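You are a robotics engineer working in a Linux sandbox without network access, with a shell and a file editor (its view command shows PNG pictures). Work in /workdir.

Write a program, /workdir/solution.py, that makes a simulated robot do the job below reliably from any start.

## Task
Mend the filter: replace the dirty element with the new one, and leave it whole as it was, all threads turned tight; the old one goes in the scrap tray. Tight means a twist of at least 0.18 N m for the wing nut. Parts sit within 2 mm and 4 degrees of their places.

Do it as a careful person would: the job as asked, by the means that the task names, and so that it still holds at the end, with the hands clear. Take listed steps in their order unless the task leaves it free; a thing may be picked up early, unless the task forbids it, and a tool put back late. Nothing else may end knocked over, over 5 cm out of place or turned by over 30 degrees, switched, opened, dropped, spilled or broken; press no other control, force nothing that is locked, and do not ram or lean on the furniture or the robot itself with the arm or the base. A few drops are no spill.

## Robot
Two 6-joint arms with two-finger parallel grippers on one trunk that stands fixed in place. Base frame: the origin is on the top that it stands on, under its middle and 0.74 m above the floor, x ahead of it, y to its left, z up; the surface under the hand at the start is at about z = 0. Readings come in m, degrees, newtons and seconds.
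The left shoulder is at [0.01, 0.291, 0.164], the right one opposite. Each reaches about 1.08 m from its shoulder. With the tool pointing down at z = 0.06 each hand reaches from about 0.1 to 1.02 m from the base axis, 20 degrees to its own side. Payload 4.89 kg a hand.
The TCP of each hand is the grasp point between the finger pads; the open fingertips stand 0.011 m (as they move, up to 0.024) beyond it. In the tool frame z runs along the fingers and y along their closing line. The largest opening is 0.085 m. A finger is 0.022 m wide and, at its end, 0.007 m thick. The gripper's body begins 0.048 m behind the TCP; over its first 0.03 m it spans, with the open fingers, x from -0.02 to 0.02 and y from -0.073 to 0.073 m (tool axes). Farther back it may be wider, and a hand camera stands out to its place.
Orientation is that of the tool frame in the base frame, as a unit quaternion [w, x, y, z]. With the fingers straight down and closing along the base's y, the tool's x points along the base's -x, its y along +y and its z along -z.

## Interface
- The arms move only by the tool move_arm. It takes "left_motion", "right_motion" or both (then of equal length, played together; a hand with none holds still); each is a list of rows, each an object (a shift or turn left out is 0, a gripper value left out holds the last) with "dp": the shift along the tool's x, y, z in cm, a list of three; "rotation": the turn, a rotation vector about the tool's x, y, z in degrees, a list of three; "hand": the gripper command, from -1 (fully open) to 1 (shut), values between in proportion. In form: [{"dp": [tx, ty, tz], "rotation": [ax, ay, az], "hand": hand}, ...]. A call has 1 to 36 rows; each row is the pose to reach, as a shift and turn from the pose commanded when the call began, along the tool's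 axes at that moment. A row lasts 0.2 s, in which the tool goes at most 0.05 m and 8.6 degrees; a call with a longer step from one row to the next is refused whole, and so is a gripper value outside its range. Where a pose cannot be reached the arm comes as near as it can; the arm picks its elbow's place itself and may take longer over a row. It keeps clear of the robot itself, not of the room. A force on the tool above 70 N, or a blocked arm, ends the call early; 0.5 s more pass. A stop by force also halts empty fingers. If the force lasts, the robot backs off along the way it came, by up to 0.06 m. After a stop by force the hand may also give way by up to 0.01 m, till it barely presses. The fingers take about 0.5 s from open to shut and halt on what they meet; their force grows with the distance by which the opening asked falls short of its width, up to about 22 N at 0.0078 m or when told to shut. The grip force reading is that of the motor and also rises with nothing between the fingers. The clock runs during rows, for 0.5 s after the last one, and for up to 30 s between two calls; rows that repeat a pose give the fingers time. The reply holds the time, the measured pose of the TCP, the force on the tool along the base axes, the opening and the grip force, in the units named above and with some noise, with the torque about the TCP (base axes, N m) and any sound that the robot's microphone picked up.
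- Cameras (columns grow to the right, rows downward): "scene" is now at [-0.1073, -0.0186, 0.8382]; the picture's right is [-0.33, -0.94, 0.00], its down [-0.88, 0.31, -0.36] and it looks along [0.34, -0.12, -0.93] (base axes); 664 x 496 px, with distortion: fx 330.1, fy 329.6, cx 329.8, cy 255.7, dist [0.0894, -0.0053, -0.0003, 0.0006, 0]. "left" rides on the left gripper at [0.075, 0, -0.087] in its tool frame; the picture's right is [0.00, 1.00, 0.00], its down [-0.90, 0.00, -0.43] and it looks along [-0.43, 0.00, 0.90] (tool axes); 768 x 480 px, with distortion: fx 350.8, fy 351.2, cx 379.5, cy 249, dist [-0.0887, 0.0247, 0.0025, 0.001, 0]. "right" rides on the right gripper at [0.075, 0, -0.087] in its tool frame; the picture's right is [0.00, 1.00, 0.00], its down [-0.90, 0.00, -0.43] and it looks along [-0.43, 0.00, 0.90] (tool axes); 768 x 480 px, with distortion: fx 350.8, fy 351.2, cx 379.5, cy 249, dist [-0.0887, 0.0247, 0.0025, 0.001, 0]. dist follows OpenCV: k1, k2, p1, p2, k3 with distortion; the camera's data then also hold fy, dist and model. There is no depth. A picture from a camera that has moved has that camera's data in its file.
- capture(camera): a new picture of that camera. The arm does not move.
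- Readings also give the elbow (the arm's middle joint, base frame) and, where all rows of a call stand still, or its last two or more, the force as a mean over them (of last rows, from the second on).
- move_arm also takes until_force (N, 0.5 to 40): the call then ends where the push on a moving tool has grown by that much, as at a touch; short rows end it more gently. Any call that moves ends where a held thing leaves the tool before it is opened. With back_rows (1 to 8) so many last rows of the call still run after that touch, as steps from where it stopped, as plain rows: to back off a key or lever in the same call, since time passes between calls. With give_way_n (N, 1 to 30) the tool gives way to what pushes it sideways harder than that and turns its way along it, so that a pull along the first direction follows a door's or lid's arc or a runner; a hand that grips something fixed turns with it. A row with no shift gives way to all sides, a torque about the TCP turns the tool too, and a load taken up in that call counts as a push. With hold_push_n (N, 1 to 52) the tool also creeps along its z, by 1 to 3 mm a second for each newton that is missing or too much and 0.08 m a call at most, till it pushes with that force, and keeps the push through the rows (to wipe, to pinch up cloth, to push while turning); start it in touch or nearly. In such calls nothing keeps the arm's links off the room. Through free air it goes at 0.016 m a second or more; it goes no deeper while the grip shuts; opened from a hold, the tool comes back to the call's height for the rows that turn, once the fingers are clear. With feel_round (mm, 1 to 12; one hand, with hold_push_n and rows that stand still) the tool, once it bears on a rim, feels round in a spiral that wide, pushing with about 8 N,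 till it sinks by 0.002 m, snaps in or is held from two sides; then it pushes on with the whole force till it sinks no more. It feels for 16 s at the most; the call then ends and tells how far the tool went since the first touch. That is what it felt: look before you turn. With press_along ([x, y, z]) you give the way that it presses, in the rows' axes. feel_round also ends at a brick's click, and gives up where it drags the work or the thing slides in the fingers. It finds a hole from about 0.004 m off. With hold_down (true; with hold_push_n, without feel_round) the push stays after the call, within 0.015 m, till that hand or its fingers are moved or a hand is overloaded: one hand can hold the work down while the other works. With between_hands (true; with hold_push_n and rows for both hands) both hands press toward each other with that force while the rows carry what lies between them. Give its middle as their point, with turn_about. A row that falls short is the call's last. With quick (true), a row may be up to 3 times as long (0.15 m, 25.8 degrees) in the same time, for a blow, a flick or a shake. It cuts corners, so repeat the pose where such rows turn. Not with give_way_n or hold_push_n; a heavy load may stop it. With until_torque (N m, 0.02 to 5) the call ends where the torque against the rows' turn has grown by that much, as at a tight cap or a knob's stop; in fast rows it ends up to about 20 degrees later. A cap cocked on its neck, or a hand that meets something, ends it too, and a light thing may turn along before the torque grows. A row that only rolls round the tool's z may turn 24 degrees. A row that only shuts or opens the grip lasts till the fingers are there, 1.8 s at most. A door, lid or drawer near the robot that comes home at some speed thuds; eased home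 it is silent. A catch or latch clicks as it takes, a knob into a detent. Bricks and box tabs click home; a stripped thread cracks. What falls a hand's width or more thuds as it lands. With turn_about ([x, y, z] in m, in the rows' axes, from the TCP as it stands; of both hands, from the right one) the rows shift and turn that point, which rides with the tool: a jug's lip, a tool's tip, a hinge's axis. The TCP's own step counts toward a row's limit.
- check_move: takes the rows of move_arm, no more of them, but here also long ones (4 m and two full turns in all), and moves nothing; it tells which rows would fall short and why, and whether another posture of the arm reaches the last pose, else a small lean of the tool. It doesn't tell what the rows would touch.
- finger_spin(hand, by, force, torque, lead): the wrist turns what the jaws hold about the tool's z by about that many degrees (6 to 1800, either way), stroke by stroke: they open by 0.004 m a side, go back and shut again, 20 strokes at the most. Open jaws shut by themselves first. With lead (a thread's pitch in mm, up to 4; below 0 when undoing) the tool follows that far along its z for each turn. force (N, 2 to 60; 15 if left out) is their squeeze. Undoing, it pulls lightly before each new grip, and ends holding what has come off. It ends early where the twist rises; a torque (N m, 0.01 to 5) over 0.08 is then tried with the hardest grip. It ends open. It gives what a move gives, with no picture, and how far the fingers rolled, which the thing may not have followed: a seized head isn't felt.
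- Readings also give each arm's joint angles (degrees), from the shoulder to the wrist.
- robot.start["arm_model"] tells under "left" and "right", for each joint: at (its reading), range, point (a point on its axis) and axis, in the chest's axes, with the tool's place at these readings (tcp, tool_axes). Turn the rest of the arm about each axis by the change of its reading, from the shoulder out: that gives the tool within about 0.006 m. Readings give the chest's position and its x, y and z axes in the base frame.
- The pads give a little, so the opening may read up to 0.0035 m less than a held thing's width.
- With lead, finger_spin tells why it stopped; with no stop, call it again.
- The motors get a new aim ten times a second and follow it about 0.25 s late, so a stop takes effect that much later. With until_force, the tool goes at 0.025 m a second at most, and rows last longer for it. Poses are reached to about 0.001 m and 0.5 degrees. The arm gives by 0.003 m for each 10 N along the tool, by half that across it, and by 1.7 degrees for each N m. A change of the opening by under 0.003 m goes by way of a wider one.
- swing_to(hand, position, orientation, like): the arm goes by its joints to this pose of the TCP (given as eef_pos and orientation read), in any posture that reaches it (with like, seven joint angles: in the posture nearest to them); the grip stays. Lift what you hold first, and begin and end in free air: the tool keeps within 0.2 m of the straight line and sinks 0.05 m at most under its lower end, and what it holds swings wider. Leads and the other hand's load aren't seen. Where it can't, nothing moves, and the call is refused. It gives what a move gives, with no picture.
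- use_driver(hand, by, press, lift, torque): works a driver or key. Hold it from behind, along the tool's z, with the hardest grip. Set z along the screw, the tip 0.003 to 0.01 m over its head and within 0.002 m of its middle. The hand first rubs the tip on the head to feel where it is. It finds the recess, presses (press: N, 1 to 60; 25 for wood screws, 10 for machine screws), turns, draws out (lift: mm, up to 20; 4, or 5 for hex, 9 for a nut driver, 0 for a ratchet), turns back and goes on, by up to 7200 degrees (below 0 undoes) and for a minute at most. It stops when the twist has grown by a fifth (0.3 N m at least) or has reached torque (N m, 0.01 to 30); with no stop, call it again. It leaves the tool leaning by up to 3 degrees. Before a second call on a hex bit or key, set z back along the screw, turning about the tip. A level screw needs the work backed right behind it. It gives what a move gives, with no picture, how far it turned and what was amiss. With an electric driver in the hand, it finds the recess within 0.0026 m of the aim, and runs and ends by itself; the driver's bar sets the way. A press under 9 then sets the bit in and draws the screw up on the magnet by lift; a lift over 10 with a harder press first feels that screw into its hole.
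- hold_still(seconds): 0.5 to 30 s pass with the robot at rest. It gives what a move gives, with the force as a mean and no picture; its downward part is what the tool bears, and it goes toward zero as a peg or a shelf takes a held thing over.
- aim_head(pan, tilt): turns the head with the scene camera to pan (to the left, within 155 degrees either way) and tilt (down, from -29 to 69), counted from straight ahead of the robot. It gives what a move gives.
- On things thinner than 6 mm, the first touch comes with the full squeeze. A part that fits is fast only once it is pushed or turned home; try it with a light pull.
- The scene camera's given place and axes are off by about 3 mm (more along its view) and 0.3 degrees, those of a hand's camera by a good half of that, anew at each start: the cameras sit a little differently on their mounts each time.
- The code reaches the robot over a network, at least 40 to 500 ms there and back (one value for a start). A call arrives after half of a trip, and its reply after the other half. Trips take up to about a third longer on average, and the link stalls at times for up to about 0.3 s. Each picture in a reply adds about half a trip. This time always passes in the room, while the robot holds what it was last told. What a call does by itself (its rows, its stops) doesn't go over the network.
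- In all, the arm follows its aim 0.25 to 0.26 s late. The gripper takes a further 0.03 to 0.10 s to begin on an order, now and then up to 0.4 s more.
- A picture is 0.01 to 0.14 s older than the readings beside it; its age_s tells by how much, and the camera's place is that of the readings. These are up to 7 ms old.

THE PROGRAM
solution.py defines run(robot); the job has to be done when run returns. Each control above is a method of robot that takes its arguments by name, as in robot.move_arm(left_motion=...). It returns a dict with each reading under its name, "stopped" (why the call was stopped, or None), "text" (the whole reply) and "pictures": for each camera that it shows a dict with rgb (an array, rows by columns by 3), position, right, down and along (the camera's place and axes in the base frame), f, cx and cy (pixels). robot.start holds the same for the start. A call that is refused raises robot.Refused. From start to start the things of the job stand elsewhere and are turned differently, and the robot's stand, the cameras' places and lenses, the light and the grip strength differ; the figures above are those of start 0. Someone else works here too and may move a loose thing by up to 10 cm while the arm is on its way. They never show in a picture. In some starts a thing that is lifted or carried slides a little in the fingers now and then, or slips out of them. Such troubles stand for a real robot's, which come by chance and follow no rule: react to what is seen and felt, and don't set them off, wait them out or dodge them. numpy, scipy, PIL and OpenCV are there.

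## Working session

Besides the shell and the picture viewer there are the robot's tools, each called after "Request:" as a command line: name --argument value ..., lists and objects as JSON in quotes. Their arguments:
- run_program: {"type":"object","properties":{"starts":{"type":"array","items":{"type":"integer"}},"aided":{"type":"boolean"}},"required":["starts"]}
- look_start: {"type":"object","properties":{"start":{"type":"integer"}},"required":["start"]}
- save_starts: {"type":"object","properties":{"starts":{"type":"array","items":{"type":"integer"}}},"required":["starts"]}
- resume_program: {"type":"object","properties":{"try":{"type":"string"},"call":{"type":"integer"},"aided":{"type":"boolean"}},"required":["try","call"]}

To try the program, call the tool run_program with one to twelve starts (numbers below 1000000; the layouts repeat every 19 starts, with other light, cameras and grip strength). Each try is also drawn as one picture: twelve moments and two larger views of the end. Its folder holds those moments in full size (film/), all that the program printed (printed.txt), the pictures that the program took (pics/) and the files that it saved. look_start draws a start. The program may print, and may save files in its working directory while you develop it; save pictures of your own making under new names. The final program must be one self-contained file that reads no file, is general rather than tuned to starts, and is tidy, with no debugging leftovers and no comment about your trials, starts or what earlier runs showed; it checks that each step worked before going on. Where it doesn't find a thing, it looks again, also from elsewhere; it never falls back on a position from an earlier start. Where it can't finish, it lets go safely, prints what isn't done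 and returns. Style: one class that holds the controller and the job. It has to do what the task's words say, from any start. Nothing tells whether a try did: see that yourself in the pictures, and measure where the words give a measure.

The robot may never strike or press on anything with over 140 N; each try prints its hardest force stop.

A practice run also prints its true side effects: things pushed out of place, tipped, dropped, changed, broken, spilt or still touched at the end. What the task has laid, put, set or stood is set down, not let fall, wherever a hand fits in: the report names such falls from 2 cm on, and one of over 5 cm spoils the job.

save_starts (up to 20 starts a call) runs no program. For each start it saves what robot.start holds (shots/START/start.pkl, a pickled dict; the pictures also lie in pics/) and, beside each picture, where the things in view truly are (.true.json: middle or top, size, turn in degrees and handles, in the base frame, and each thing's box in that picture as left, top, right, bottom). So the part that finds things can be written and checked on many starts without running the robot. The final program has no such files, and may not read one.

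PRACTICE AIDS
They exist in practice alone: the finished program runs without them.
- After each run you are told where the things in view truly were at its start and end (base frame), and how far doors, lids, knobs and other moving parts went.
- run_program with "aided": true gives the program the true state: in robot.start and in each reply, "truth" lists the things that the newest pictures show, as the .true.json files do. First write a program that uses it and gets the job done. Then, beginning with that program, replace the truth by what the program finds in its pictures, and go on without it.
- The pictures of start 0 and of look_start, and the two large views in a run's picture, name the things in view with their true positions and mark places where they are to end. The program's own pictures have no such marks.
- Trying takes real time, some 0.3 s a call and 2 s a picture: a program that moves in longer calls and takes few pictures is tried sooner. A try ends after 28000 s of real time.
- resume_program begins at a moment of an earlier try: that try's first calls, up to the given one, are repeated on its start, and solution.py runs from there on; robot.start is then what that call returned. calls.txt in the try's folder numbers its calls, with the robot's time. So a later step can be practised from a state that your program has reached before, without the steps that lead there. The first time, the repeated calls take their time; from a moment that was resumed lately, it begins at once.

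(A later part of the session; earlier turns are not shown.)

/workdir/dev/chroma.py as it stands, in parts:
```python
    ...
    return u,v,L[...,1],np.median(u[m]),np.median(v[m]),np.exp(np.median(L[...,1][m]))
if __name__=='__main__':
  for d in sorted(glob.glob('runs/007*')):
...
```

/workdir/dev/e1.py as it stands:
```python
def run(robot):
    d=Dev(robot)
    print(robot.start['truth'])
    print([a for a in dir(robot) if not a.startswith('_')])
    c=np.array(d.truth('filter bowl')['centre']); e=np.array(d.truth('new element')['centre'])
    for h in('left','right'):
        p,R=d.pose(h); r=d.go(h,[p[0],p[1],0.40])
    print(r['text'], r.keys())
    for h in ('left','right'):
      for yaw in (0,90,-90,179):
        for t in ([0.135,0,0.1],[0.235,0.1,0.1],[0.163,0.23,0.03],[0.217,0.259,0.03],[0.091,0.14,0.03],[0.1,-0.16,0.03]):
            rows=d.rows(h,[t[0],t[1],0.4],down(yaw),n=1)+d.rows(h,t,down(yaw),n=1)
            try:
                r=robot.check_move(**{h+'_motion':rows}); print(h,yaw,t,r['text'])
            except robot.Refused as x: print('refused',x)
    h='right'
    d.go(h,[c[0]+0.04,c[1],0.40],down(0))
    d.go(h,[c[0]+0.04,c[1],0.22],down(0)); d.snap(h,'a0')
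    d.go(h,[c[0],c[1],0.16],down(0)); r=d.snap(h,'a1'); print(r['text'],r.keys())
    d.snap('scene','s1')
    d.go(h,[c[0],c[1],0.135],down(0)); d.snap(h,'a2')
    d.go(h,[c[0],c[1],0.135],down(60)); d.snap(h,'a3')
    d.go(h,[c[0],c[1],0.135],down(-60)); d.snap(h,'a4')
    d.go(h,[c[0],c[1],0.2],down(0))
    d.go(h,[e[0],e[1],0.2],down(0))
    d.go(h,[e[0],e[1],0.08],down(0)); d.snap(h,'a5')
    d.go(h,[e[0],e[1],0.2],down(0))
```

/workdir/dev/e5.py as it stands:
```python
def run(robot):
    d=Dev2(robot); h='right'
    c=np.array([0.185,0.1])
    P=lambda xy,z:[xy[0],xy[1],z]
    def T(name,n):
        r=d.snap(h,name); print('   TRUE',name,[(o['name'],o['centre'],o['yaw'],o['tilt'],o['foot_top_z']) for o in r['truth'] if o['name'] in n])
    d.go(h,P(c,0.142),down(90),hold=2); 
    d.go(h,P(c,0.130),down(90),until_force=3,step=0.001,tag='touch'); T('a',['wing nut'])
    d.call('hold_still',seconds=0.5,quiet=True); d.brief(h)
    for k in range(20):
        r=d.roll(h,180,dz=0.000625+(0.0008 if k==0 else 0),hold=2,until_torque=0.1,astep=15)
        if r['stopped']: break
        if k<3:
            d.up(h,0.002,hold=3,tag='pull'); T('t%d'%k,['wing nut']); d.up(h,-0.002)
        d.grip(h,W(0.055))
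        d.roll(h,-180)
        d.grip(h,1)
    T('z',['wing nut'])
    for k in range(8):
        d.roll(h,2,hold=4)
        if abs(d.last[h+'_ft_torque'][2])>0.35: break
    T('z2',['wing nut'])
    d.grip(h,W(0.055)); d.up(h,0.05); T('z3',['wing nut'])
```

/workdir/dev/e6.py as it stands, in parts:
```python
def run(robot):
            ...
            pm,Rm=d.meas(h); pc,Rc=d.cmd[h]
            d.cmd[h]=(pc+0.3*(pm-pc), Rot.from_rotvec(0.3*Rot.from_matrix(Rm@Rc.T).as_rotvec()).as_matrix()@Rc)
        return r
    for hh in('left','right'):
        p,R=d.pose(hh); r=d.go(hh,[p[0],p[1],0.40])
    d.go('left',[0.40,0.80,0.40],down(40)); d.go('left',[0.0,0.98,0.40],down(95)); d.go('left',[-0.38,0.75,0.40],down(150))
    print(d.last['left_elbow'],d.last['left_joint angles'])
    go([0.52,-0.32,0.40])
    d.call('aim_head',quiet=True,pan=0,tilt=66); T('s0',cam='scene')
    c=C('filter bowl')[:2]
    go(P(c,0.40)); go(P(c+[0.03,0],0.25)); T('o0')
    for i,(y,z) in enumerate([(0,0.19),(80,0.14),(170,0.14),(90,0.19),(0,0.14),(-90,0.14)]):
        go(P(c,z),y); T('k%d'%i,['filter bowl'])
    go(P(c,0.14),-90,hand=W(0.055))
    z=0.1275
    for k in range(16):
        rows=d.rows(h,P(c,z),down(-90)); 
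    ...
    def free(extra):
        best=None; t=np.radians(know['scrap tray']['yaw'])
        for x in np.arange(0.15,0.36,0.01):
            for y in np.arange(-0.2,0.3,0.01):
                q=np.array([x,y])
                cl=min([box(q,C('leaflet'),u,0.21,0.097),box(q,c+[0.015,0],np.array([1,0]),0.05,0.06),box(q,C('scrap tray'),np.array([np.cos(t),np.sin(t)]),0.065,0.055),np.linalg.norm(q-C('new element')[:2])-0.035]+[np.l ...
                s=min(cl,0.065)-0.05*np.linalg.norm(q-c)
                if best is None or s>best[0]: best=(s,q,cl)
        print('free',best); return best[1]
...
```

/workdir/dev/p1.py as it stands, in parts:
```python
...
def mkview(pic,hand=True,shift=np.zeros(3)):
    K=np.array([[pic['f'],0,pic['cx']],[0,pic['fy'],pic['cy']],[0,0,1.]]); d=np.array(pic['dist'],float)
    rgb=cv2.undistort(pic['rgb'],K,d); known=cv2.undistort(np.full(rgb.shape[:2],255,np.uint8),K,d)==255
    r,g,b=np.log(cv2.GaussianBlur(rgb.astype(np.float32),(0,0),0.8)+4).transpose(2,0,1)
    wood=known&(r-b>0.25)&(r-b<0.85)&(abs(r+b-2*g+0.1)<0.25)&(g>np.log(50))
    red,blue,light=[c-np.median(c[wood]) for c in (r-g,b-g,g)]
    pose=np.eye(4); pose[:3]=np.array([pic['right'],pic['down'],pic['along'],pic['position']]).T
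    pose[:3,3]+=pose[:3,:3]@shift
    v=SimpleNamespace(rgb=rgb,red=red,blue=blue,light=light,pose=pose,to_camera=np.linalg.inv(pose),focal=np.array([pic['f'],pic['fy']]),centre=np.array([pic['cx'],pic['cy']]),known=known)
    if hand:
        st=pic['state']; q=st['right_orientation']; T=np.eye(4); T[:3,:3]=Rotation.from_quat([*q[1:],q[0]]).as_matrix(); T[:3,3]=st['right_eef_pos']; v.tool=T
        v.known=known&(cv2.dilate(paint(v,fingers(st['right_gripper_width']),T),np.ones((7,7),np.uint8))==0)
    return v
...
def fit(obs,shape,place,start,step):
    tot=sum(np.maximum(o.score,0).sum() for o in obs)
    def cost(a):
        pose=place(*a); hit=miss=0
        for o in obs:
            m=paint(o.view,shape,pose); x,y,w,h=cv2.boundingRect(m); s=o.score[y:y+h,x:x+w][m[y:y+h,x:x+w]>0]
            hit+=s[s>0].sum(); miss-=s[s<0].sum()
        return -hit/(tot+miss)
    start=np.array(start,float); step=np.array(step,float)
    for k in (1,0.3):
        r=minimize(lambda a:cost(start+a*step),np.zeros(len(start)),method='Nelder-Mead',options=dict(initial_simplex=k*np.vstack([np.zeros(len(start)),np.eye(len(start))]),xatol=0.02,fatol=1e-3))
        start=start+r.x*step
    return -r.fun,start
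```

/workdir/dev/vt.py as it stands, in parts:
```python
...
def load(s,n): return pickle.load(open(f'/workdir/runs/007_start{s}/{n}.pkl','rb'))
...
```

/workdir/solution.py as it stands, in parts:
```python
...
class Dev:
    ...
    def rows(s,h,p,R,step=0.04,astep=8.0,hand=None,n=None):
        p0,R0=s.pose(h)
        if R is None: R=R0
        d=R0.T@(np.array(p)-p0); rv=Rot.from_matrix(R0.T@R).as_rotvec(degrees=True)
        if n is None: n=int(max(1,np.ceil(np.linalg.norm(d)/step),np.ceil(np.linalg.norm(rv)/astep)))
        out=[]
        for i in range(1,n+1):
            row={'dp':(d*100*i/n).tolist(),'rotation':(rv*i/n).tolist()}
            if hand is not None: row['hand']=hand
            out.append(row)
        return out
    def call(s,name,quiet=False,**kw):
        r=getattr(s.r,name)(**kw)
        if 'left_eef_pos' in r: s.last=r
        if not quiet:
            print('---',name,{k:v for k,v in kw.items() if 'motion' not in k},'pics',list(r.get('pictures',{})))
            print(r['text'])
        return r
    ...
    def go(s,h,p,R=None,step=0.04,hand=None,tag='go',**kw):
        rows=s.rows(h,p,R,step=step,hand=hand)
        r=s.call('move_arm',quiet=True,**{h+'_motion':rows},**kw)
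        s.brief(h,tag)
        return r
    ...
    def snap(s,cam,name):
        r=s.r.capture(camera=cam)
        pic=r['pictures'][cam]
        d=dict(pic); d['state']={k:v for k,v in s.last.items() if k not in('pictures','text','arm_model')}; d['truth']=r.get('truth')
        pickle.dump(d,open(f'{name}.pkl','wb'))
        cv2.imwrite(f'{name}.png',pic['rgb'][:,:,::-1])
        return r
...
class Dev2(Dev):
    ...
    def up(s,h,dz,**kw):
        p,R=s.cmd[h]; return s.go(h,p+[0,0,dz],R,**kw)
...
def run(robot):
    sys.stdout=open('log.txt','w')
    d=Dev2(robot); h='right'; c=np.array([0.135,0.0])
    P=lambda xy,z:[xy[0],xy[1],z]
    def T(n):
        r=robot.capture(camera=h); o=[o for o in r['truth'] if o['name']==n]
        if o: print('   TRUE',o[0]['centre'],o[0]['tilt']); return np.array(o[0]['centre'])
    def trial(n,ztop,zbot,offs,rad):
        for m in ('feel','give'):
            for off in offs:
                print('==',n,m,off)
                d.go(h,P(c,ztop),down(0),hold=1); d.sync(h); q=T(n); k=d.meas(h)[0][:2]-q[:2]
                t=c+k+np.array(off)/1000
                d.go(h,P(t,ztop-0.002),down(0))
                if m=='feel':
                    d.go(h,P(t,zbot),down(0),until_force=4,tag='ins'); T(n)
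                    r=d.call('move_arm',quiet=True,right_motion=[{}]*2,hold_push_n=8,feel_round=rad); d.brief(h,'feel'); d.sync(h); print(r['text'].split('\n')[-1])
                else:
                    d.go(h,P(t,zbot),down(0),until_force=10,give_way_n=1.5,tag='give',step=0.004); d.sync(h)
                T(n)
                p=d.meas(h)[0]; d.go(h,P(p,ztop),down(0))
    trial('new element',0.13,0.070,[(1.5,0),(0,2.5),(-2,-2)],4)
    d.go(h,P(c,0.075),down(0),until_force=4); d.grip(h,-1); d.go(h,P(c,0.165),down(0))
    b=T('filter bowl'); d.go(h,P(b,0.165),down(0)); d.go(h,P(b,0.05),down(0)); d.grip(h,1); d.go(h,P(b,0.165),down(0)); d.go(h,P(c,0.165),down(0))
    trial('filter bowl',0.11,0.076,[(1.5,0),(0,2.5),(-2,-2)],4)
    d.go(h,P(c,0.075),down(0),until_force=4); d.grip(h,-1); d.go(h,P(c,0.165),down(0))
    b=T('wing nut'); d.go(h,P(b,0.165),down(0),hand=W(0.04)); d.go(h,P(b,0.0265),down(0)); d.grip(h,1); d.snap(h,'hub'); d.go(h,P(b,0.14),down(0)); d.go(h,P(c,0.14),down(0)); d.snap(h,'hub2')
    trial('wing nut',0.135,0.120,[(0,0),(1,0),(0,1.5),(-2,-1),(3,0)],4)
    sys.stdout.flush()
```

```bash
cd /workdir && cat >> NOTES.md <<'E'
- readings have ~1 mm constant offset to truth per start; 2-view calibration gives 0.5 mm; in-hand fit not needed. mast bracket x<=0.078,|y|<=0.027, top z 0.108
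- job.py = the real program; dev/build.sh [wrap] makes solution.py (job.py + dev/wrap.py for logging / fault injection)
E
cat > job.py <<'E'
"""Replace the element of the oil filter.

The right arm takes off the wing nut and the bowl and sets them aside, puts the old
element in the scrap tray, stacks the new element, the bowl and the nut on the stud
and tightens the nut. The left arm keeps out of the way.
"""
from types import SimpleNamespace

import cv2
import numpy as np
from scipy.optimize import minimize
from scipy.spatial.transform import Rotation


class FilterChange:
    """The controller and the job, in metres, degrees and newtons.

    A place is (x, y, z, heading, tilt): the middle of a thing, the way it is turned
    about the vertical, and how far its top tilts that way. The hand's place is that of
    its grasp point; at heading and tilt 0 it points down and closes along y, with its
    camera toward -x.
    """

    X, Y, Z, HEADING, TILT = range(5)
    UP = np.array([0.0, 0.0, 1.0, 0.0, 0.0])

    OPEN = 0.085            # widest opening of the fingers
    LOOK = 0.145            # height of the hand for a close look
    CRUISE = 0.168          # height at which a held part clears the stud
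    HIGH = 0.40             # height at which the hands clear everything
    ROOM = 0.025            # clearance beyond which more is no better
    TRIES = 8               # grips that one step of the job may take

    STUD_TIP = 0.102
    THREAD_START = 0.098    # height of the nut's foot where its thread takes
    PITCH = 0.00125
    WING_GRIP = 0.026       # grasp point over the nut's middle, for turning it
    TIGHT = 0.27            # N m, half as much again as the task asks for

    def __init__(self, robot):
        self.robot = robot
        self.reading = robot.start
        self.camera_shift = np.zeros(3)
        self.survey_view = None
        self.held = None
        self.hold = np.eye(4)
        self.held_width = 0.0

        wing = np.array([(x, y, z) for x in (-0.002, 0.002) for y, z in (
            (0.007, -0.008), (0.006, 0.001), (0.0135, 0.010), (0.017, 0.0115),
            (0.0205, 0.009), (0.021, 0.004), (0.016, -0.004))])
        hub = self.lathe((0.009, -0.011), (0.009, -0.008), (0.007, 0.001))
        cup = self.lathe((0.029, -0.03), (0.029, 0.021), (0.027, 0.0255),
                         (0.022, 0.028), (0.011, 0.03))
        drum = self.lathe((0.0225, -0.0225), (0.0225, 0.0225))
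        self.nut = self.part("wing nut", [hub, wing, wing * (1, -1, 1)], 0.018, 0.090, 0.011)
        self.bowl = self.part("bowl", [cup], 0.058, 0.030, 0.016)
        self.old = self.part("old element", [drum], 0.045, 0.036, 0.0135)
        self.new = self.part("new element", [drum], 0.045, 0.036, 0.0135)
        self.parts = [self.nut, self.bowl, self.old, self.new]

        self.tray = self.thing(
            "scrap tray", [self.block((-0.061, 0.061), (-0.051, 0.051), (-0.0125, 0.0125))],
            [self.solid((0.002, 0.055, 0.0125), x=x) for x in (-0.063, 0.063)]
            + [self.solid((0.065, 0.002, 0.0125), y=y) for y in (-0.053, 0.053)])
        self.leaflet = self.thing(
            "leaflet", [self.block((0,), (-0.21, 0.21), (-0.15, 0.15))
                        @ self.frame(tilt=28)[:3, :3].T],
            [self.solid((0.03, 0.21, 0.15), x=0.027, z=-0.014, tilt=28),
             self.solid((0.06, 0.21, 0.065), x=0.06, z=-0.07)])
        self.base = self.thing(
            "filter base", [self.block((-0.035, 0.035), (-0.06, 0.06), (-0.003, 0.003)),
                            self.lathe((0.036, 0.003), (0.034, 0.027)),
                            self.lathe((0.005, 0.027), (0.005, self.STUD_TIP))],
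            [self.solid((0.035, 0.06, 0.007)), self.solid((0.06, 0.035, 0.012), z=0.015),
             self.solid((0.004, 0.004, 0.05), 0.004, z=0.05)])
        self.mast = self.thing(
            "mast", [self.block((-0.04, 0.078), (-0.027, 0.027), (0.09, 0.11)),
                     self.lathe((0.06, 0.0), (0.06, 0.03), (0.04, 0.09)),
                     self.lathe((0.022, 0.1), (0.022, 0.2))],
            [self.solid((0.078, 0.027, 0.055), z=0.055), self.solid((0.06, 0.06, 0.03), 0.06),
             self.solid((0.022, 0.022, 0.8), 0.022)]
            + [self.solid((0.09, 0.09, 0.25), 0.09, x=0.06, y=y) for y in (-0.42, 0.42)])
        self.mast.place = np.zeros(5)
        self.things = self.parts + [self.tray, self.leaflet, self.base, self.mast]

    # ------------------------------------------------------------------ the job

    def run(self):
        """Do the steps in order; where one fails, let go safely and say what is left."""
        steps = [("find the filter", self.prepare),
                 ("take the wing nut off", self.remove_nut),
                 ("take the bowl off", lambda: self.bring(self.bowl, self.set_aside)),
                 ("scrap the old element", lambda: self.bring(self.old, self.scrap)),
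                 ("fit the new element", lambda: self.bring(self.new, self.fit_on)),
                 ("fit the bowl", lambda: self.bring(self.bowl, self.fit_on)),
                 ("tighten the wing nut", lambda: self.bring(self.nut, self.screw_on)),
                 ("check the result", self.inspect)]
        try:
            while steps:
                steps[0][1]()
                steps.pop(0)
            print("The filter is mended.")
        except (RuntimeError, self.robot.Refused) as error:
            print(f"Stopped: {error}. Not done: {', '.join(name for name, _ in steps)}.")
        self.withdraw()

    def prepare(self):
        """Clear the view, survey the table and measure the filter."""
        for arm in ("left", "right"):
            self.move([*self.hand(arm)[:2], self.HIGH, 0, 0], arm=arm)
        for x, y, heading in ((0.40, 0.80, 40), (0.0, 0.98, 95), (-0.38, 0.75, 150)):
            self.move([x, y, self.HIGH, heading, 0], arm="left")
        self.set_fingers(self.OPEN)
        self.survey_view = self.look_from_head(0)
        self.bowl.floor = self.bowl.seat
        for thing in (self.leaflet, self.tray, self.new, self.bowl):
            thing.place = next(self.leads(thing, self.survey_view), None)
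        if not self.locate(self.bowl):
            raise RuntimeError("the filter is not in sight")
        self.measure_filter()
        self.bowl.floor = 0.0

    def measure_filter(self):
        """Find the stud, and the hand camera's own offset, from two opposite views."""
        views, places = [], []
        for heading in (90, -90):
            self.travel([*self.bowl.place[:2], self.LOOK, heading, 0])
            views.append(self.look())
            blob = self.blob_at(self.bowl, views[-1], self.bowl.place)
            quality, place = self.fit(self.bowl, [blob], self.bowl.place, [self.X, self.Y])
            if quality < 0.8:
                raise RuntimeError("the bowl could not be measured")
            places.append(place)
        stud = np.mean(places, axis=0)[:2]
        self.camera_shift = views[0].pose[:3, :3].T @ (places[1] - places[0])[:3] / 2
        for part in (self.bowl, self.old, self.nut):
            part.place = np.array([*stud, part.seat + part.half[2], 0, 0])
        self.base.place = np.array([*stud, 0.003, 0, 0])
        view = self.look()
        self.base.place[self.HEADING] = self.best_heading(self.base, view, self.colour(self.nut, view))
        self.nut.place[self.HEADING] = self.best_heading(self.nut, view, -view.blue)

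    def bring(self, part, deliver):
        """Fetch a part and deliver it, starting over whenever a check fails."""
        for _ in range(self.TRIES):
            if self.fetch(part) and deliver(part):
                return
        raise RuntimeError(f"the {part.name} could not be put in its place")

    def remove_nut(self):
        self.unscrew()
        if not self.set_aside(self.nut):
            self.bring(self.nut, self.set_aside)

    def scrap(self, part):
        """Set the held part down in the middle of the tray and see that it stays there."""
        for _ in range(self.TRIES):
            if not self.locate(self.tray):
                raise RuntimeError("the scrap tray is not in sight")
            if not self.holding():
                return False
            goal = self.choose([self.put_down_place(self.tray.place, heading, 0)
                                for heading in self.headings()], self.held_width + 0.02)
            self.travel(goal + 0.035 * self.UP)
            if not self.holding():
                return False
            if self.stays(self.tray, 0.01):
                return self.put_down(goal) and self.is_scrapped()
        return False

    def is_scrapped(self):
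        if not (self.locate(self.tray) and self.locate(self.old)):
            return False
        inside = self.apply(np.linalg.inv(self.frame(*self.tray.place)), self.old.place[:3])
        return bool(np.all(np.abs(inside) < self.tray.half + (-0.012, -0.012, 0.012)))

    def fit_on(self, part):
        """Lower the held part over the stud to its seat, and see that it sits there."""
        seat = np.array([*self.base.place[:2], part.seat + part.half[2], 0, 0])
        if not self.lower_over_stud(part, part.seat):
            return False
        self.release(seat)
        return self.is_seated(part)

    def is_seated(self, part):
        seat = np.array([*self.base.place[:2], part.seat + part.half[2], 0, 0])
        blob = self.blob_at(part, self.look_at(seat), seat)
        quality, place = self.fit(part, [blob], seat, [self.Z])
        part.astray = quality < 0.8 or abs(place[2] - seat[2]) > 0.004
        return not part.astray

    def lower_over_stud(self, part, foot):
        """Bring the held part's foot down the stud to that height, feeling for the hole."""
        goal = self.choose([self.put_down_place(self.base.place, heading, 0, foot)
                            for heading in ([130] if part is self.nut else self.headings())],
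                           self.held_width + 0.02)
        self.travel(goal + (self.STUD_TIP + 0.012 - foot) * self.UP)
        self.settle(goal + (self.STUD_TIP + 0.010 - foot) * self.UP)
        for feel in range(4):
            if not self.holding():
                return False
            self.move([*self.hand()[:2], goal[2] - 0.008, *goal[3:]], step=0.003, until_force=4)
            if not self.holding():
                return False
            if self.hand()[2] < goal[2] + 0.005 and (feel or part is not self.nut):
                return True
            self.call("move_arm", right_motion=[{}] * 2, hold_push_n=8, feel_round=4 + 2 * feel)
        self.set_aside(part)
        return False

    def inspect(self):
        if not self.is_scrapped():
            self.bring(self.old, self.scrap)
        if not self.is_seated(self.bowl):
            raise RuntimeError("the bowl is not on its seat")

    def withdraw(self):
        """Put down whatever is held and lift the hand clear."""
        try:
            if self.held:
                self.set_aside(self.held)
            self.set_fingers(self.OPEN)
            self.move([*self.hand()[:2], self.HIGH, *self.hand()[3:]])
        except (RuntimeError, self.robot.Refused) as error:
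            print(f"The hand could not withdraw: {error}.")

    # ----------------------------------------------------------------- the thread

    def unscrew(self):
        """Turn the nut off in strokes; it ends loose in the fingers."""
        for _ in range(24):
            stroke = self.grip_wings(undo=True)
            self.turn_nut(stroke)
            if not self.is_fast():
                self.take_hold(self.nut, self.hand() - self.WING_GRIP * self.UP)
                return
        raise RuntimeError("the wing nut does not come off")

    def screw_on(self, nut):
        """Start the held nut on its thread and turn it down until it is tight."""
        if not self.lower_over_stud(nut, self.THREAD_START):
            return False
        self.twist(-180, hold_push_n=4)
        if not self.holding():
            return False
        if not self.is_fast():
            self.set_aside(nut)
            return False
        self.held = None
        nut.place = np.array([*self.base.place[:2], self.THREAD_START + nut.half[2] - self.PITCH / 2,
                              self.hand()[self.HEADING] + 90, 0])
        tight = self.tighten()
        if tight and self.nut_gap() < 0.002:
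            self.release(nut.place)
            return True
        self.remove_nut()
        return False

    def tighten(self):
        """Run the nut down and draw it tight in small turns; return whether it got tight."""
        for _ in range(24):
            stroke = self.grip_wings(undo=False)
            slack = self.read_twist()
            pace = 20 if self.nut_gap() > 0.002 else 8
            if not self.turn_nut(stroke, pace=pace, until_torque=0.1):
                continue
            while self.hand()[self.HEADING] > -85:
                missing = self.TIGHT - (self.read_twist() - slack)
                if missing <= 0:
                    return True
                if self.turn_nut(-np.clip(missing / 0.02, 1.5, 8)):
                    return False
        return False

    def nut_gap(self):
        return self.nut.place[2] - self.nut.half[2] - self.nut.seat

    def grip_wings(self, undo):
        """Grip the nut's wings at the start of the wrist's range; return the stroke left."""
        wings = self.nut.place[self.HEADING] + 90
        start = (wings + 70) % 180 - 70 if undo else 150 - (150 - wings) % 180
        goal = np.array([*self.nut.place[:2], self.nut.place[2] + self.WING_GRIP, start, 0])
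        self.set_fingers(0.055)
        if np.linalg.norm(self.hand()[:3] - goal[:3]) > 0.008:
            self.travel(goal + 0.015 * self.UP)
            self.move(goal, step=0.003, until_force=5)
        self.twist(start - self.hand()[self.HEADING])
        for _ in range(4):
            self.settle(goal)
            width = self.set_fingers(0)
            if 0.002 < width < 0.007:
                return (130 if undo else -50) - start
            self.set_fingers(0.055)
            goal += (0.001 if width > 0.002 else -0.0015) * self.UP
        raise RuntimeError("the wings of the nut could not be gripped")

    def turn_nut(self, angle, **options):
        """Turn the gripped nut along its thread and keep count; return any stop."""
        before = self.hand()[self.HEADING]
        stop = self.twist(angle, angle * self.PITCH / 360, **options)
        turned = self.hand()[self.HEADING] - before
        self.nut.place[self.HEADING] = self.hand()[self.HEADING] + 90
        self.nut.place[2] = np.clip(self.nut.place[2] + turned * self.PITCH / 360,
                                    self.nut.seat + self.nut.half[2],
                                    self.THREAD_START + self.nut.half[2])
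        return stop

    def is_fast(self):
        """Pull lightly: a nut that is off its thread comes up with the hand."""
        stop = self.move(self.hand() + 0.007 * self.UP, step=0.001, until_force=3)
        return bool(stop) and "left the tool" not in stop

    def read_twist(self):
        """The torque with which the nut resists tightening, as a mean of several readings."""
        readings = []
        for _ in range(5):
            self.call("hold_still", seconds=0.5)
            readings.append(self.reading["right_ft_torque"][2])
        return np.mean(readings)

    # ------------------------------------------------------ picking and placing

    def fetch(self, part):
        """Grip a part from above; one that has fallen over is stood up instead."""
        if self.held:
            self.set_aside(self.held)
        if part.astray or not self.is_on_stud(part):
            last = part.place
            if not self.locate(part):
                if part is not self.nut:
                    raise RuntimeError(f"the {part.name} is not in sight")
                part.place = np.array([*self.base.place[:2], self.THREAD_START + part.half[2],
                                       last[self.HEADING], 0])
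        turn = min(part.place[self.TILT], 75)
        width = 2 * part.half[1] if turn else part.width
        opening = min(width + 0.03, self.OPEN)
        grips = list(self.grips(part, turn))
        goal = self.choose([grip for grip, _ in grips], opening, part)
        if not self.pick(part, goal, opening, width):
            return False
        if turn:
            self.set_aside(part, next(tilt for grip, tilt in grips if grip is goal))
            part.astray = True
        return not turn

    def grips(self, part, turn):
        """Yield the ways to grip a part, each with the hand's tilt once it is turned up."""
        heading, tilt = part.place[3:]
        if turn and tilt < 170:
            headings = [heading]
        else:
            headings = [heading + 90] if part is self.nut else range(0, 180, 15)
        if tilt == 180:
            headings = range(0, 360, 15)
        for heading in headings:
            pose = self.frame(*part.place[:3], heading, tilt)
            for side in (1, -1):
                for lean in (-30, -15, 0, 15, 30, 45, 60) if turn else (0,):
                    if -30 <= lean - side * turn <= 60:
                        grip = np.array([0, 0, 0, self.wrap(heading + 90 - 90 * side), lean], float)
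                        grip[:3] = (self.apply(pose, (0, 0, part.grip))
                                    + self.apply(self.frame(*grip), (0, 0, 0.004)))
                        grip[2] += max(0, 0.002 - self.lowest(grip, part.width))
                        yield grip, lean - side * turn

    def pick(self, part, goal, opening, width):
        """Go down on a part by touch, watching that it stays, and grip it."""
        watch = not self.is_on_stud(part)
        self.set_fingers(opening)
        top = self.outline(part)[:, 2].max()
        above = goal + max(0, top + 0.008 - self.lowest(goal, 0)) * self.UP
        self.travel(above)
        if not watch or self.stays(part, 0.005):
            self.settle(above)
            blocked = self.move(goal, step=0.004, until_force=5)
            if not blocked and (not watch or self.stays(part, 0.005)):
                self.settle(goal)
                if abs(self.set_fingers(0) - width) < 0.004:
                    self.take_hold(part, part.place)
                    return True
                self.set_fingers(opening)
            part.astray = part.astray or bool(blocked) or not watch
        self.move(above)
        return False

    def take_hold(self, part, place):
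        self.held, self.held_width = part, self.reading["right_gripper_width"]
        self.hold = np.linalg.inv(self.frame(*self.hand())) @ self.frame(*place)
        self.hold[1, 3] = 0
        part.astray = False

    def holding(self):
        """Whether the part is still in the fingers; one that is gone is marked astray."""
        if self.held and self.reading["right_finger_force"] < 5:
            self.call("hold_still", seconds=1.5)
        if self.held and self.reading["right_gripper_width"] < 0.002:
            self.held.place[:2] = self.hand()[:2]
            self.held.place[2] = self.held.half[2]
            self.held.astray, self.held = True, None
        return self.held is not None

    def set_aside(self, part, tilt=0):
        """Set the held part down on a free patch of the table."""
        tried = []
        for _ in range(3):
            self.rise(self.CRUISE)
            if not self.holding():
                return False
            spots = self.free_spots(tried)[:40 if tilt else 1]
            goal = self.choose([self.put_down_place(spot, heading, tilt) for spot in spots
                                for heading in self.headings()], self.held_width + 0.02)
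            self.travel(goal + 0.065 * self.UP)
            if self.holding() and self.put_down(goal):
                return True
            tried.append(goal[:2])
        return False

    def free_spots(self, tried):
        """Spots of bare table, best first: roomy ones near the filter."""
        x, y = np.meshgrid(np.arange(0.1, 0.45, 0.02), np.arange(-0.3, 0.35, 0.02))
        spots = np.c_[x.ravel(), y.ravel(), np.full(x.size, 0.015)]
        room = self.distances(spots)
        for spot in tried:
            room = np.minimum(room, np.linalg.norm(spots[:, :2] - spot, axis=1) - 0.06)
        pixels = self.project(self.survey_view, spots).astype(int)
        bare = self.survey_view.wood[pixels[:, 1], pixels[:, 0]]
        merit = np.minimum(room, 0.08) - 0.1 * np.linalg.norm(spots[:, :2] - self.base.place[:2], axis=1)
        return spots[np.argsort(-merit - bare)]

    def put_down_place(self, spot, heading, tilt, floor=0.0):
        """The hand's place that has the held part over a spot with its foot at that height."""
        pose = self.frame(0, 0, 0, heading, tilt) @ self.hold
        foot = self.apply(pose, np.vstack(self.held.shape))[:, 2].min()
        return np.array([*(spot[:2] - pose[:2, 3]), floor - foot, heading, tilt])

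    def put_down(self, goal):
        """Lower the held part until it bears, and let go if that is on the table or tray."""
        self.move(goal + 0.015 * self.UP, step=0.005, until_force=4)
        if self.hand()[2] < goal[2] + 0.018 and self.holding():
            self.move(goal - 0.01 * self.UP, step=0.002, until_force=3)
        if not self.holding() or self.hand()[2] > goal[2] + 0.018:
            return False
        middle = (self.frame(*self.hand()) @ self.hold)[:2, 3]
        self.release(np.array([*middle, self.held.half[2], self.hand()[self.HEADING] + 90, 0]))
        return True

    def release(self, place):
        if self.held:
            self.held.place, self.held = place, None
        self.set_fingers(min(self.reading["right_gripper_width"] + 0.02, self.OPEN))
        self.rise(self.LOOK)

    def is_on_stud(self, part):
        return (part.place is not None and part.place[2] > part.seat
                and np.linalg.norm(part.place[:2] - self.base.place[:2]) < 0.015)

    # ------------------------------------------------------------------- seeing

    def locate(self, thing):
        """Find a thing's place from close above, searching for it if need be."""
        for guess in self.search(thing):
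            for _ in range(4):
                view = self.look_at(guess)
                found = next(self.sightings(thing, view), None)
                if found is None:
                    break
                quality, place = found
                centred = np.linalg.norm(place[:2] - guess[:2]) < 0.02
                guess = place
                if centred:
                    if thing in self.parts and (thing.astray or quality < thing.sure):
                        quality, place = self.study(thing, view, place)
                    if quality > thing.sure - 0.2:
                        thing.place = place
                        return True
                    break
        return False

    def search(self, thing):
        """Yield places worth a close look: the last known one, then any seen from afar."""
        if thing.place is not None:
            yield thing.place.copy()
        for x, y in ((0.26, 0.05), (0.26, -0.2), (0.26, 0.3), (0.1, 0.22), (0.45, 0.0)):
            self.travel(self.choose([np.array([x, y, 0.33, heading, 0])
                                     for heading in (0, 45, 90)], self.OPEN))
            yield from self.leads(thing, self.look())
        for pan in (0, -25, 25):
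            yield from self.leads(thing, self.look_from_head(pan))

    def leads(self, thing, view):
        return iter([place for _, place in self.sightings(thing, view)][:3])

    def sightings(self, thing, view):
        """Yield (quality, place) for the blobs that could be the thing, best first."""
        found = []
        for blob in self.blobs(thing, view):
            place = np.array([*self.ground(view, blob.middle, thing.floor + thing.half[2]), 0, 0])
            if not (-0.2 < place[0] < 0.75 and -0.55 < place[1] < 0.65):
                continue
            size = self.paint(view, thing.shape, self.frame(*place)).sum()
            if 0.2 * size < blob.area < 4 * size:
                found.append(self.fit_upright(thing, [blob], place))
        return iter(sorted((one for one in found if one[0] > 0.25), key=lambda one: -one[0]))

    def fit_upright(self, thing, blobs, place):
        place = np.array([*place[:2], thing.floor + thing.half[2], 0, 0])
        if thing in (self.bowl, self.old, self.new):
            return self.fit(thing, blobs, place, [self.X, self.Y])
        return max((self.fit(thing, blobs, place + (0, 0, 0, heading, 0), [self.X, self.Y, self.HEADING])
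                    for heading in (-60, 0, 60)), key=lambda one: one[0])

    def study(self, part, view, place):
        """Tell from two sides whether a part stands, lies or hangs askew, and where."""
        heading = self.hand()[self.HEADING]
        other = self.look_at(place, [h for h in self.headings() if abs((h - heading) % 360 - 180) < 90])
        blobs = [self.blob_at(part, one, place) for one in (view, other)]
        fits = [self.fit_upright(part, blobs, place)]
        for heading in range(0, 360, 45):
            lying = np.array([*place[:2], part.width / 2, heading, 90])
            fits.append(self.fit(part, blobs, lying, [self.X, self.Y, self.HEADING]))
        if part is self.bowl:
            upturned = np.array([*place[:2], part.half[2], 0, 180])
            fits.append(self.fit(part, blobs, upturned, [self.X, self.Y]))
        quality, place = max(fits, key=lambda one: one[0])
        if part is not self.nut and self.base.place is not None:
            starts = [np.array([*place[:3], heading, tilt])
                      for heading in range(0, 360, 90) for tilt in (20, 70)]
            if np.linalg.norm(place[:2] - self.base.place[:2]) < 0.06:
                starts += [np.array([*self.base.place[:2], part.seat + part.half[2] + 0.01, heading, 10])
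                           for heading in range(0, 360, 90)]
            free = max((self.fit(part, blobs, start, range(5)) for start in starts),
                       key=lambda one: one[0])
            if free[0] > quality + 0.05:
                quality, place = free
        axis = self.frame(*place)[:3, 2]
        if part in (self.old, self.new) and axis[2] < 0:
            axis = -axis
        tilt = np.degrees(np.arccos(np.clip(axis[2], -1, 1)))
        if tilt > 8:
            place[3:] = np.degrees(np.arctan2(axis[1], axis[0])), round(tilt)
        else:
            place[self.TILT] = 0
        return quality, place

    def stays(self, thing, within):
        """Whether a new picture still shows the thing where it is believed to be."""
        blob = self.blob_at(thing, self.look(), thing.place)
        quality, place = self.fit(thing, [blob], thing.place, [self.X, self.Y])
        return quality > 0.3 and np.linalg.norm(place[:2] - thing.place[:2]) < within

    def best_heading(self, thing, view, score):
        def cover(heading):
            pose = self.frame(*thing.place[:3], heading)
            return score[self.paint(view, thing.shape, pose) > 0].mean()
        return max(range(0, 180, 3), key=cover)

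    def look_at(self, place, headings=None):
        """Take a picture from straight above a place."""
        if not self.held:
            self.set_fingers(self.OPEN)
        height = self.CRUISE if self.held else self.LOOK
        self.travel(self.choose([np.array([*place[:2], height, heading, 0])
                                 for heading in headings or self.headings()], self.OPEN))
        return self.look()

    def look_from_head(self, pan):
        self.travel([0.52, -0.32, self.HIGH, 0, 0])
        self.call("aim_head", pan=pan, tilt=66)
        return self.look("scene")

    def look(self, camera="right"):
        """Take a picture and express its colours relative to those of the table top."""
        picture = self.robot.capture(camera=camera)["pictures"][camera]
        focal = np.array([picture["f"], picture["fy"]])
        centre = np.array([picture["cx"], picture["cy"]])
        lens = np.array([[focal[0], 0, centre[0]], [0, focal[1], centre[1]], [0, 0, 1]])
        rgb, known = (cv2.undistort(image, lens, np.array(picture["dist"], float)) for image in
                      (picture["rgb"], np.full(picture["rgb"].shape[:2], 255, np.uint8)))
        r, g, b = np.log(cv2.GaussianBlur(rgb.astype(np.float32), (0, 0), 0.8) + 4).transpose(2, 0, 1)
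        wood = (abs(r - b - 0.55) < 0.3) & (abs(r + b - 2 * g + 0.1) < 0.25) & (g > np.log(50))
        if not wood.any():
            raise RuntimeError("the table is not in sight")
        red, blue, light = (one - np.median(one[wood]) for one in (r - g, b - g, g))
        pose = np.eye(4)
        pose[:3] = np.array([picture[key] for key in ("right", "down", "along", "position")]).T
        if camera == "right":
            pose[:3, 3] += pose[:3, :3] @ self.camera_shift
        view = SimpleNamespace(red=red, blue=blue, light=light, known=known == 255, pose=pose,
                               wood=(abs(red) < 0.1) & (abs(blue) < 0.1), focal=focal,
                               centre=centre, to_camera=np.linalg.inv(pose))
        hand = self.frame(*self.hand())
        view.known &= self.uncovered(view, self.fingers(self.reading["right_gripper_width"]), hand)
        if self.held:
            view.known &= self.uncovered(view, self.held.shape, hand @ self.hold)
        return view

    def colour(self, thing, view):
        """How much each pixel looks like the thing, from -1 to 1."""
        red, blue, light = view.red, view.blue, view.light
        if thing is self.bowl:
            tests = [(blue - 0.29) / 0.06, (0.05 - red) / 0.05]
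        elif thing is self.new:
            tests = [(-blue - 0.2) / 0.08, (0.35 - red) / 0.08]
        elif thing is self.old:
            tests = [(-light - 0.6) / 0.3, np.maximum(0.3 - red, -light - red - 1.3) / 0.1]
        elif thing is self.nut:
            tests = [(blue - red - 0.17) / 0.08]
        elif thing is self.tray:
            tests = [(red - 0.35) / 0.1]
        else:
            tests = [(blue - 0.11) / 0.04, (light + 0.05) / 0.1]
        return np.clip(np.min(tests, axis=0), -1, 1)

    def blobs(self, thing, view):
        """Yield the patches of the thing's colour, leaving out others that share it."""
        others = [self.mast, self.leaflet]
        if thing is self.nut:
            others += [self.base, self.bowl]
        if thing is self.old:
            others += [self.new, self.bowl]
        known = view.known.copy()
        for other in others:
            if other is not thing and other is not self.held and other.place is not None:
                known &= self.uncovered(view, other.shape, self.frame(*other.place))
        score = self.colour(thing, view) * known
        mask = cv2.morphologyEx((score > 0).astype(np.uint8), cv2.MORPH_OPEN, np.ones((2, 2), np.uint8))
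        gap = 1 + 2 * int(0.0035 * view.focal[0] / view.pose[2, 3])
        mask = cv2.morphologyEx(mask, cv2.MORPH_CLOSE, np.ones((gap, gap), np.uint8))
        for contour in cv2.findContours(mask, cv2.RETR_EXTERNAL, cv2.CHAIN_APPROX_SIMPLE)[0]:
            hull = cv2.convexHull(contour)
            moments = cv2.moments(hull)
            if moments["m00"] > 15:
                inside = cv2.fillConvexPoly(np.zeros_like(mask), hull, 1) > 0
                yield SimpleNamespace(
                    view=view, area=moments["m00"],
                    middle=np.array([moments["m10"], moments["m01"]]) / moments["m00"],
                    score=np.where(inside, np.maximum(score, 0), np.minimum(score, 0)))

    def blob_at(self, thing, view, place):
        """The blob that overlaps most with the thing at that place, if any."""
        shown = self.paint(view, thing.shape, self.frame(*place)) > 0
        return max(self.blobs(thing, view), key=lambda blob: blob.score[shown].clip(0).sum(),
                   default=None)

    def fit(self, thing, blobs, place, free):
        """Vary the free numbers of a place until the thing's outline matches the blobs.

        Returns the overlap, from 0 to 1, and the place.
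        """
        place, free = np.array(place, float), list(free)
        if any(blob is None for blob in blobs):
            return 0.0, place
        total = sum(blob.score.clip(0).sum() for blob in blobs) + 1
        steps = np.eye(5)[free] * (*[0.2 * thing.half.max()] * 3, 15, 10)

        def misfit(change):
            pose, hits, misses = self.frame(*place + change @ steps), 0, 0
            for blob in blobs:
                shown = self.paint(blob.view, thing.shape, pose)
                x, y, w, h = cv2.boundingRect(shown)
                covered = blob.score[y:y + h, x:x + w][shown[y:y + h, x:x + w] > 0]
                hits += covered[covered > 0].sum()
                misses -= covered[covered < 0].sum()
            return -hits / (total + misses)

        for size in (1, 0.3):
            simplex = size * np.vstack([np.zeros(len(free)), np.eye(len(free))])
            best = minimize(misfit, simplex[0], method="Nelder-Mead",
                            options={"initial_simplex": simplex, "xatol": 0.02, "fatol": 1e-3})
            place = place + best.x @ steps
        return -best.fun, place

    def paint(self, view, shape, pose):
        """The pixels that a shape covers in a view."""
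        canvas = np.zeros(view.light.shape, np.uint8)
        for piece in shape:
            points = self.apply(pose, piece)
            points = points[self.apply(view.to_camera, points)[:, 2] > 0.005]
            if len(points):
                pixels = np.int32(16 * self.project(view, points))
                cv2.fillConvexPoly(canvas, cv2.convexHull(pixels), 1, shift=4)
        return canvas

    def uncovered(self, view, shape, pose):
        return cv2.dilate(self.paint(view, shape, pose), np.ones((9, 9), np.uint8)) == 0

    def project(self, view, points):
        seen = self.apply(view.to_camera, points)
        return seen[:, :2] / seen[:, 2:] * view.focal + view.centre

    @staticmethod
    def ground(view, pixel, height):
        """The point at that height which a pixel shows."""
        ray = view.pose[:3, :3] @ np.append((pixel - view.centre) / view.focal, 1)
        return view.pose[:3, 3] + ray * (height - view.pose[2, 3]) / min(ray[2], -1e-6)

    # ----------------------------------------------------------------- planning

    def choose(self, places, opening, ignore=None):
        """Of the hand's places, the one with most room that the arm can reach."""
        heading = self.hand()[self.HEADING]
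        points = self.hand_points(opening)
        ranked = sorted(places, key=lambda place: (
            1e-5 * abs(place[3] - heading) + 1e-4 * abs(place[4])
            - min(self.clearance(place, points, ignore), self.ROOM)))
        for place in ranked[:40]:
            legs = [self.hand(), *self.route(place)]
            path = [point for a, b in zip(legs, legs[1:]) for point in np.linspace(a, b, 5)[1:]]
            if "every row is in reach" in self.robot.check_move(right_motion=self.rows(path))["text"]:
                return place
        raise RuntimeError("the arm cannot reach where it has to")

    def route(self, goal):
        """Up, across and down, at the least height that has room all the way."""
        start, goal = self.hand(), np.array(goal, float)
        points = self.hand_points(self.reading["right_gripper_width"])
        if self.held:
            points = np.vstack([points, self.apply(self.hold, np.vstack(self.held.shape))])
        near = np.linalg.norm(goal[:2] - start[:2]) < 0.01 and np.abs(goal - start)[3:].max() < 5
        if near:
            return [goal]
        least = max(self.CRUISE if self.held else self.LOOK, min(start[2], goal[2]))
        detour = (start + goal) / 2
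        detour[0] = max(detour[0], 0.22)
        options = []
        for height in np.arange(least, max(least, self.HIGH) + 0.01, 0.04):
            for corners in ([start, goal], [start, detour, goal]):
                corners = [np.array([*corner[:2], height, *corner[3:]]) for corner in corners]
                room = min(self.clearance(place, points) for a, b in zip(corners, corners[1:])
                           for place in np.linspace(a, b, 12))
                if room > 0.008:
                    return corners + [goal]
                options.append((room, corners + [goal]))
        return max(options, key=lambda option: option[0])[1]

    def clearance(self, place, points, ignore=None):
        """The least distance from the hand and wrist at a place to anything around."""
        pose = self.frame(*place)
        room = self.distances(self.apply(pose, points), ignore).min()
        wrist = self.apply(pose, (0, 0, 0.242))
        reach = wrist[:2] - (0.06, -0.42)
        bearing = np.arctan2(reach[1], reach[0]) - np.arcsin(0.134 / max(np.linalg.norm(reach), 0.134))
        left = np.array([-np.sin(bearing), np.cos(bearing), 0])
        outward = np.cross(left, pose[:3, 2])
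        bend = wrist - 0.1 * outward / np.linalg.norm(outward)
        joints = np.array([wrist, bend, bend - 0.127 * left])
        return min(room, self.distances(joints).min() - 0.065, joints[:, 2].min() - 0.065)

    def distances(self, points, ignore=None):
        """The signed distance from each point to the nearest thing that is not held."""
        nearest = np.full(len(points), np.inf)
        for thing in self.things:
            if thing.place is None or thing is ignore or thing is self.held:
                continue
            local = self.apply(np.linalg.inv(self.frame(*thing.place)), points)
            for to_solid, half, rounding in thing.solids:
                x, y, z = (np.abs(self.apply(to_solid, local)) - half + (rounding, rounding, 0)).T
                side = np.hypot(x.clip(0), y.clip(0)) + np.maximum(x, y).clip(None, 0) - rounding
                nearest = np.minimum(nearest, np.hypot(side.clip(0), z.clip(0))
                                     + np.maximum(side, z).clip(None, 0))
        return nearest

    def fingers(self, opening):
        """The fingers as convex pieces in the hand's frame."""
        tip, y = 0.013 * (opening / self.OPEN) ** 2 - 0.024, opening / 2
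        pad = np.vstack([self.block((-0.011, 0.011), (y, y + 0.007), (tip,)),
                         self.block((-0.011, 0.011), (y, y + 0.014), (tip + 0.014, tip + 0.04))])
        link = np.vstack([self.block((-0.016, 0.016), (y + 0.002, y + 0.02), (tip + 0.04,)),
                          self.block((-0.02, 0.02), (0.008, 0.073), (0.065, 0.078))])
        return [piece * (1, side, 1) for piece in (pad, link) for side in (1, -1)]

    def hand_points(self, opening):
        """Points spread over the fingers, the camera and the gripper's body."""
        camera = self.block((-0.098, -0.03), (-0.025, 0.025), (0.078, 0.125))
        body = self.lathe(*[(0.042, z) for z in np.linspace(0.075, 0.2, 5)])[::4]
        points = [body]
        for piece in self.fingers(opening) + [camera]:
            first, second = np.triu_indices(len(piece))
            points.append((piece[first] + piece[second]) / 2)
        return np.unique(np.vstack(points).round(4), axis=0)

    def lowest(self, place, opening):
        return self.apply(self.frame(*place), np.vstack(self.fingers(opening)))[:, 2].min()

    def outline(self, thing):
        return self.apply(self.frame(*thing.place), np.vstack(thing.shape))

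    @staticmethod
    def headings():
        return list(range(-90, 196, 15))

    # ------------------------------------------------------------------- moving

    def travel(self, goal):
        for place in self.route(goal):
            if np.abs((place - self.hand()) / (0.002, 0.002, 0.002, 1, 1)).max() > 1:
                stop = self.move(place)
                if stop and "left the tool" not in stop:
                    raise RuntimeError(f"the arm was {stop}")
                if stop:
                    return

    def rise(self, height):
        hand = self.hand()
        if hand[2] < height - 0.002:
            self.move([*hand[:2], height, *hand[3:]])

    def settle(self, goal):
        """Take out what is left of the last move's error."""
        for _ in range(2):
            if np.abs((goal - self.hand()) / (0.0006, 0.0006, 0.0006, 1, 1)).max() > 1:
                self.move(goal, step=0.004)

    def move(self, goal, step=0.04, arm="right", **options):
        """Move a hand straight to a place; return why it stopped short, if it did."""
        start, goal = self.hand(arm), np.array(goal, float)
        change = np.abs(goal - start)
        count = int(max(np.linalg.norm(change[:3]) / step, change[3:].sum() / 8)) + 1
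        calls = int(max(count / 35, change[3:].sum() / 160)) + 1
        for path in np.array_split(np.linspace(start, goal, count + 1)[1:], calls):
            rows = self.rows([*path, path[-1]], arm)
            stop = self.call("move_arm", **{f"{arm}_motion": rows}, **options)
            if stop:
                return stop
        return None

    def twist(self, angle, rise=0.0, pace=22.5, **options):
        """Turn the upright hand about its own axis, anticlockwise as seen from above."""
        shares = np.linspace(0, 1, int(abs(angle) / pace) + 2)[1:]
        rows = [{"dp": [0, 0, float(-100 * rise * share)], "rotation": [0, 0, float(-angle * share)]}
                for share in shares]
        return self.call("move_arm", right_motion=rows, **options)

    def set_fingers(self, opening):
        """Open or shut the fingers; return the opening that they reach."""
        if opening == 0 or abs(self.reading["right_gripper_width"] - opening) > 0.002:
            self.call("move_arm", right_motion=[{"hand": float(1 - 2 * opening / self.OPEN)}])
        return self.reading["right_gripper_width"]

    def rows(self, places, arm="right"):
        """Places as rows of a motion, which count along the tool's own axes."""
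        to_hand, flip = np.linalg.inv(self.hand_pose(arm)), np.array([-1, 1, -1])
        steps = [to_hand @ self.frame(*place) for place in places]
        return [{"dp": (100 * flip * step[:3, 3]).tolist(),
                 "rotation": (flip * Rotation.from_matrix(step[:3, :3]).as_rotvec(degrees=True)).tolist()}
                for step in steps]

    def call(self, control, **arguments):
        self.reading = getattr(self.robot, control)(**arguments)
        return self.reading["stopped"]

    def hand_pose(self, arm="right"):
        w, *xyz = self.reading[f"{arm}_orientation"]
        pose = np.eye(4)
        pose[:3, :3] = Rotation.from_quat([*xyz, w]).as_matrix() * (-1, 1, -1)
        pose[:3, 3] = self.reading[f"{arm}_eef_pos"]
        return pose

    def hand(self, arm="right"):
        """The measured place of a hand."""
        pose = self.hand_pose(arm)
        heading, tilt = np.degrees(np.arctan2([-pose[0, 1], -pose[2, 0]], [pose[1, 1], pose[2, 2]]))
        return np.array([*pose[:3, 3], self.wrap(heading), tilt])

    # ----------------------------------------------------------------- geometry

    def part(self, name, shape, width, seat, grip):
        """A loose part: its width in the fingers, its foot's height on the filter, and
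        the point along its axis where it is gripped."""
        part = self.thing(name, shape, [])
        radius = part.half[1]
        part.solids = [self.solid((radius, radius, part.half[2]), radius)]
        part.width, part.seat, part.grip = width, seat, grip
        return part

    @staticmethod
    def thing(name, shape, solids):
        """A thing: convex pieces to see it by and solids to keep clear of, about its middle."""
        return SimpleNamespace(name=name, shape=shape, solids=solids, place=None, floor=0.0,
                               half=np.ptp(np.vstack(shape), axis=0) / 2, astray=False, sure=0.75)

    def solid(self, half, rounding=0.0, **place):
        """A box with rounded upright edges."""
        return np.linalg.inv(self.frame(**place)), np.array(half), rounding

    @staticmethod
    def frame(x=0.0, y=0.0, z=0.0, heading=0.0, tilt=0.0):
        (ch, ct), (sh, st) = np.cos(np.radians([heading, tilt])), np.sin(np.radians([heading, tilt]))
        return np.array([[ch * ct, -sh, ch * st, x], [sh * ct, ch, sh * st, y],
                         [-st, 0, ct, z], [0, 0, 0, 1]])

    @staticmethod
    def apply(pose, points):
        return np.asarray(points) @ pose[:3, :3].T + pose[:3, 3]

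    @staticmethod
    def lathe(*profile):
        angles = np.linspace(0, 2 * np.pi, 32, endpoint=False)
        return np.array([(r * np.cos(a), r * np.sin(a), z) for r, z in profile for a in angles])

    @staticmethod
    def block(xs, ys, zs):
        return np.array([(x, y, z) for x in xs for y in ys for z in zs], float)

    @staticmethod
    def wrap(heading):
        """A heading within the range of the wrist."""
        return (heading + 125) % 360 - 125


def run(robot):
    FilterChange(robot).run()
E
cat > dev/wrap.py <<'E'


# ======================= dev wrapper (never part of the final program) =======================
import pickle as _pk, time as _tm, traceback as _tb, json as _js
def _f(x):
    if isinstance(x,SimpleNamespace): return getattr(x,'name','<obj>')
    if isinstance(x,np.ndarray):
        if x.shape==(5,): return '[%.4f %.4f %.4f %.0f %.0f]'%tuple(x)
        return np.array2string(x,precision=4,suppress_small=True) if x.size<7 else '<arr>'
    if isinstance(x,(float,np.floating)): return '%.4g'%x
    if isinstance(x,(list,tuple)):
        if len(x)==5 and all(isinstance(v,(int,float,np.number)) for v in x): return _f(np.array(x,float))
        return '('+','.join(_f(v) for v in x)+')' if len(x)<4 else '<%d>'%len(x)
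    if isinstance(x,str): return x[:90]
    if callable(x): return getattr(x,'__name__','fn')
    return str(x)[:40]
class _Proxy:
    def __init__(s,robot,log): s._r=robot; s._log=log; s.start=robot.start; s.Refused=robot.Refused; s.n=0; s.np=0; s.job=None; s.truth={}; s.calls=0
    def __getattr__(s,name):
        def f(**kw):
            r=getattr(s._r,name)(**kw); s.calls+=1
            if name=='capture':
                s.np+=1; pic=dict(r['pictures'][kw['camera']]); j=s.job
                ok,jpg=cv2.imencode('.png',pic['rgb'][...,::-1]); pic['rgb']=jpg
                pic.update(state={k:v for k,v in j.reading.items() if k not in('pictures','text','arm_model')},truth=r.get('truth'),shift=j.camera_shift,places={t.name:None if t.place is None else t.place.copy() for t in j.things},held=j.held and j.held.name,hold=j.hold,camera=kw['camera'])
                _pk.dump(pic,open('v%03d.pkl'%s.np,'wb'))
                s._log('PIC %d %s '%(s.np,kw['camera'])+' '.join('%s%s y%d t%d;'%(o['name'].split()[0],o['centre'],o['yaw'],o['tilt']) for o in r.get('truth') or [] if 'centre' in o and o['name']!='leaflet'))
            elif name=='check_move':
                if 'every row' not in r['text']: s._log('. check '+r['text'][:160].replace('\n',' '))
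            else:
                s.job.reading=r
                s._log('. #%d %s t%.1f %s w%.4f f%.0f F%s Tz%.2f %s %s %s'%(s.calls,name[:4],r['t'],_f(s.job.hand()),r['right_gripper_width'],r['right_finger_force'],r['right_ft_force'],r['right_ft_torque'][2],{k:v for k,v in kw.items() if 'motion' not in k} or '',(r['stopped'] or '')[:110],r.get('heard') or ''))
            return r
        return f
def run(robot):
    out=open('log.txt','w'); depth=[0]
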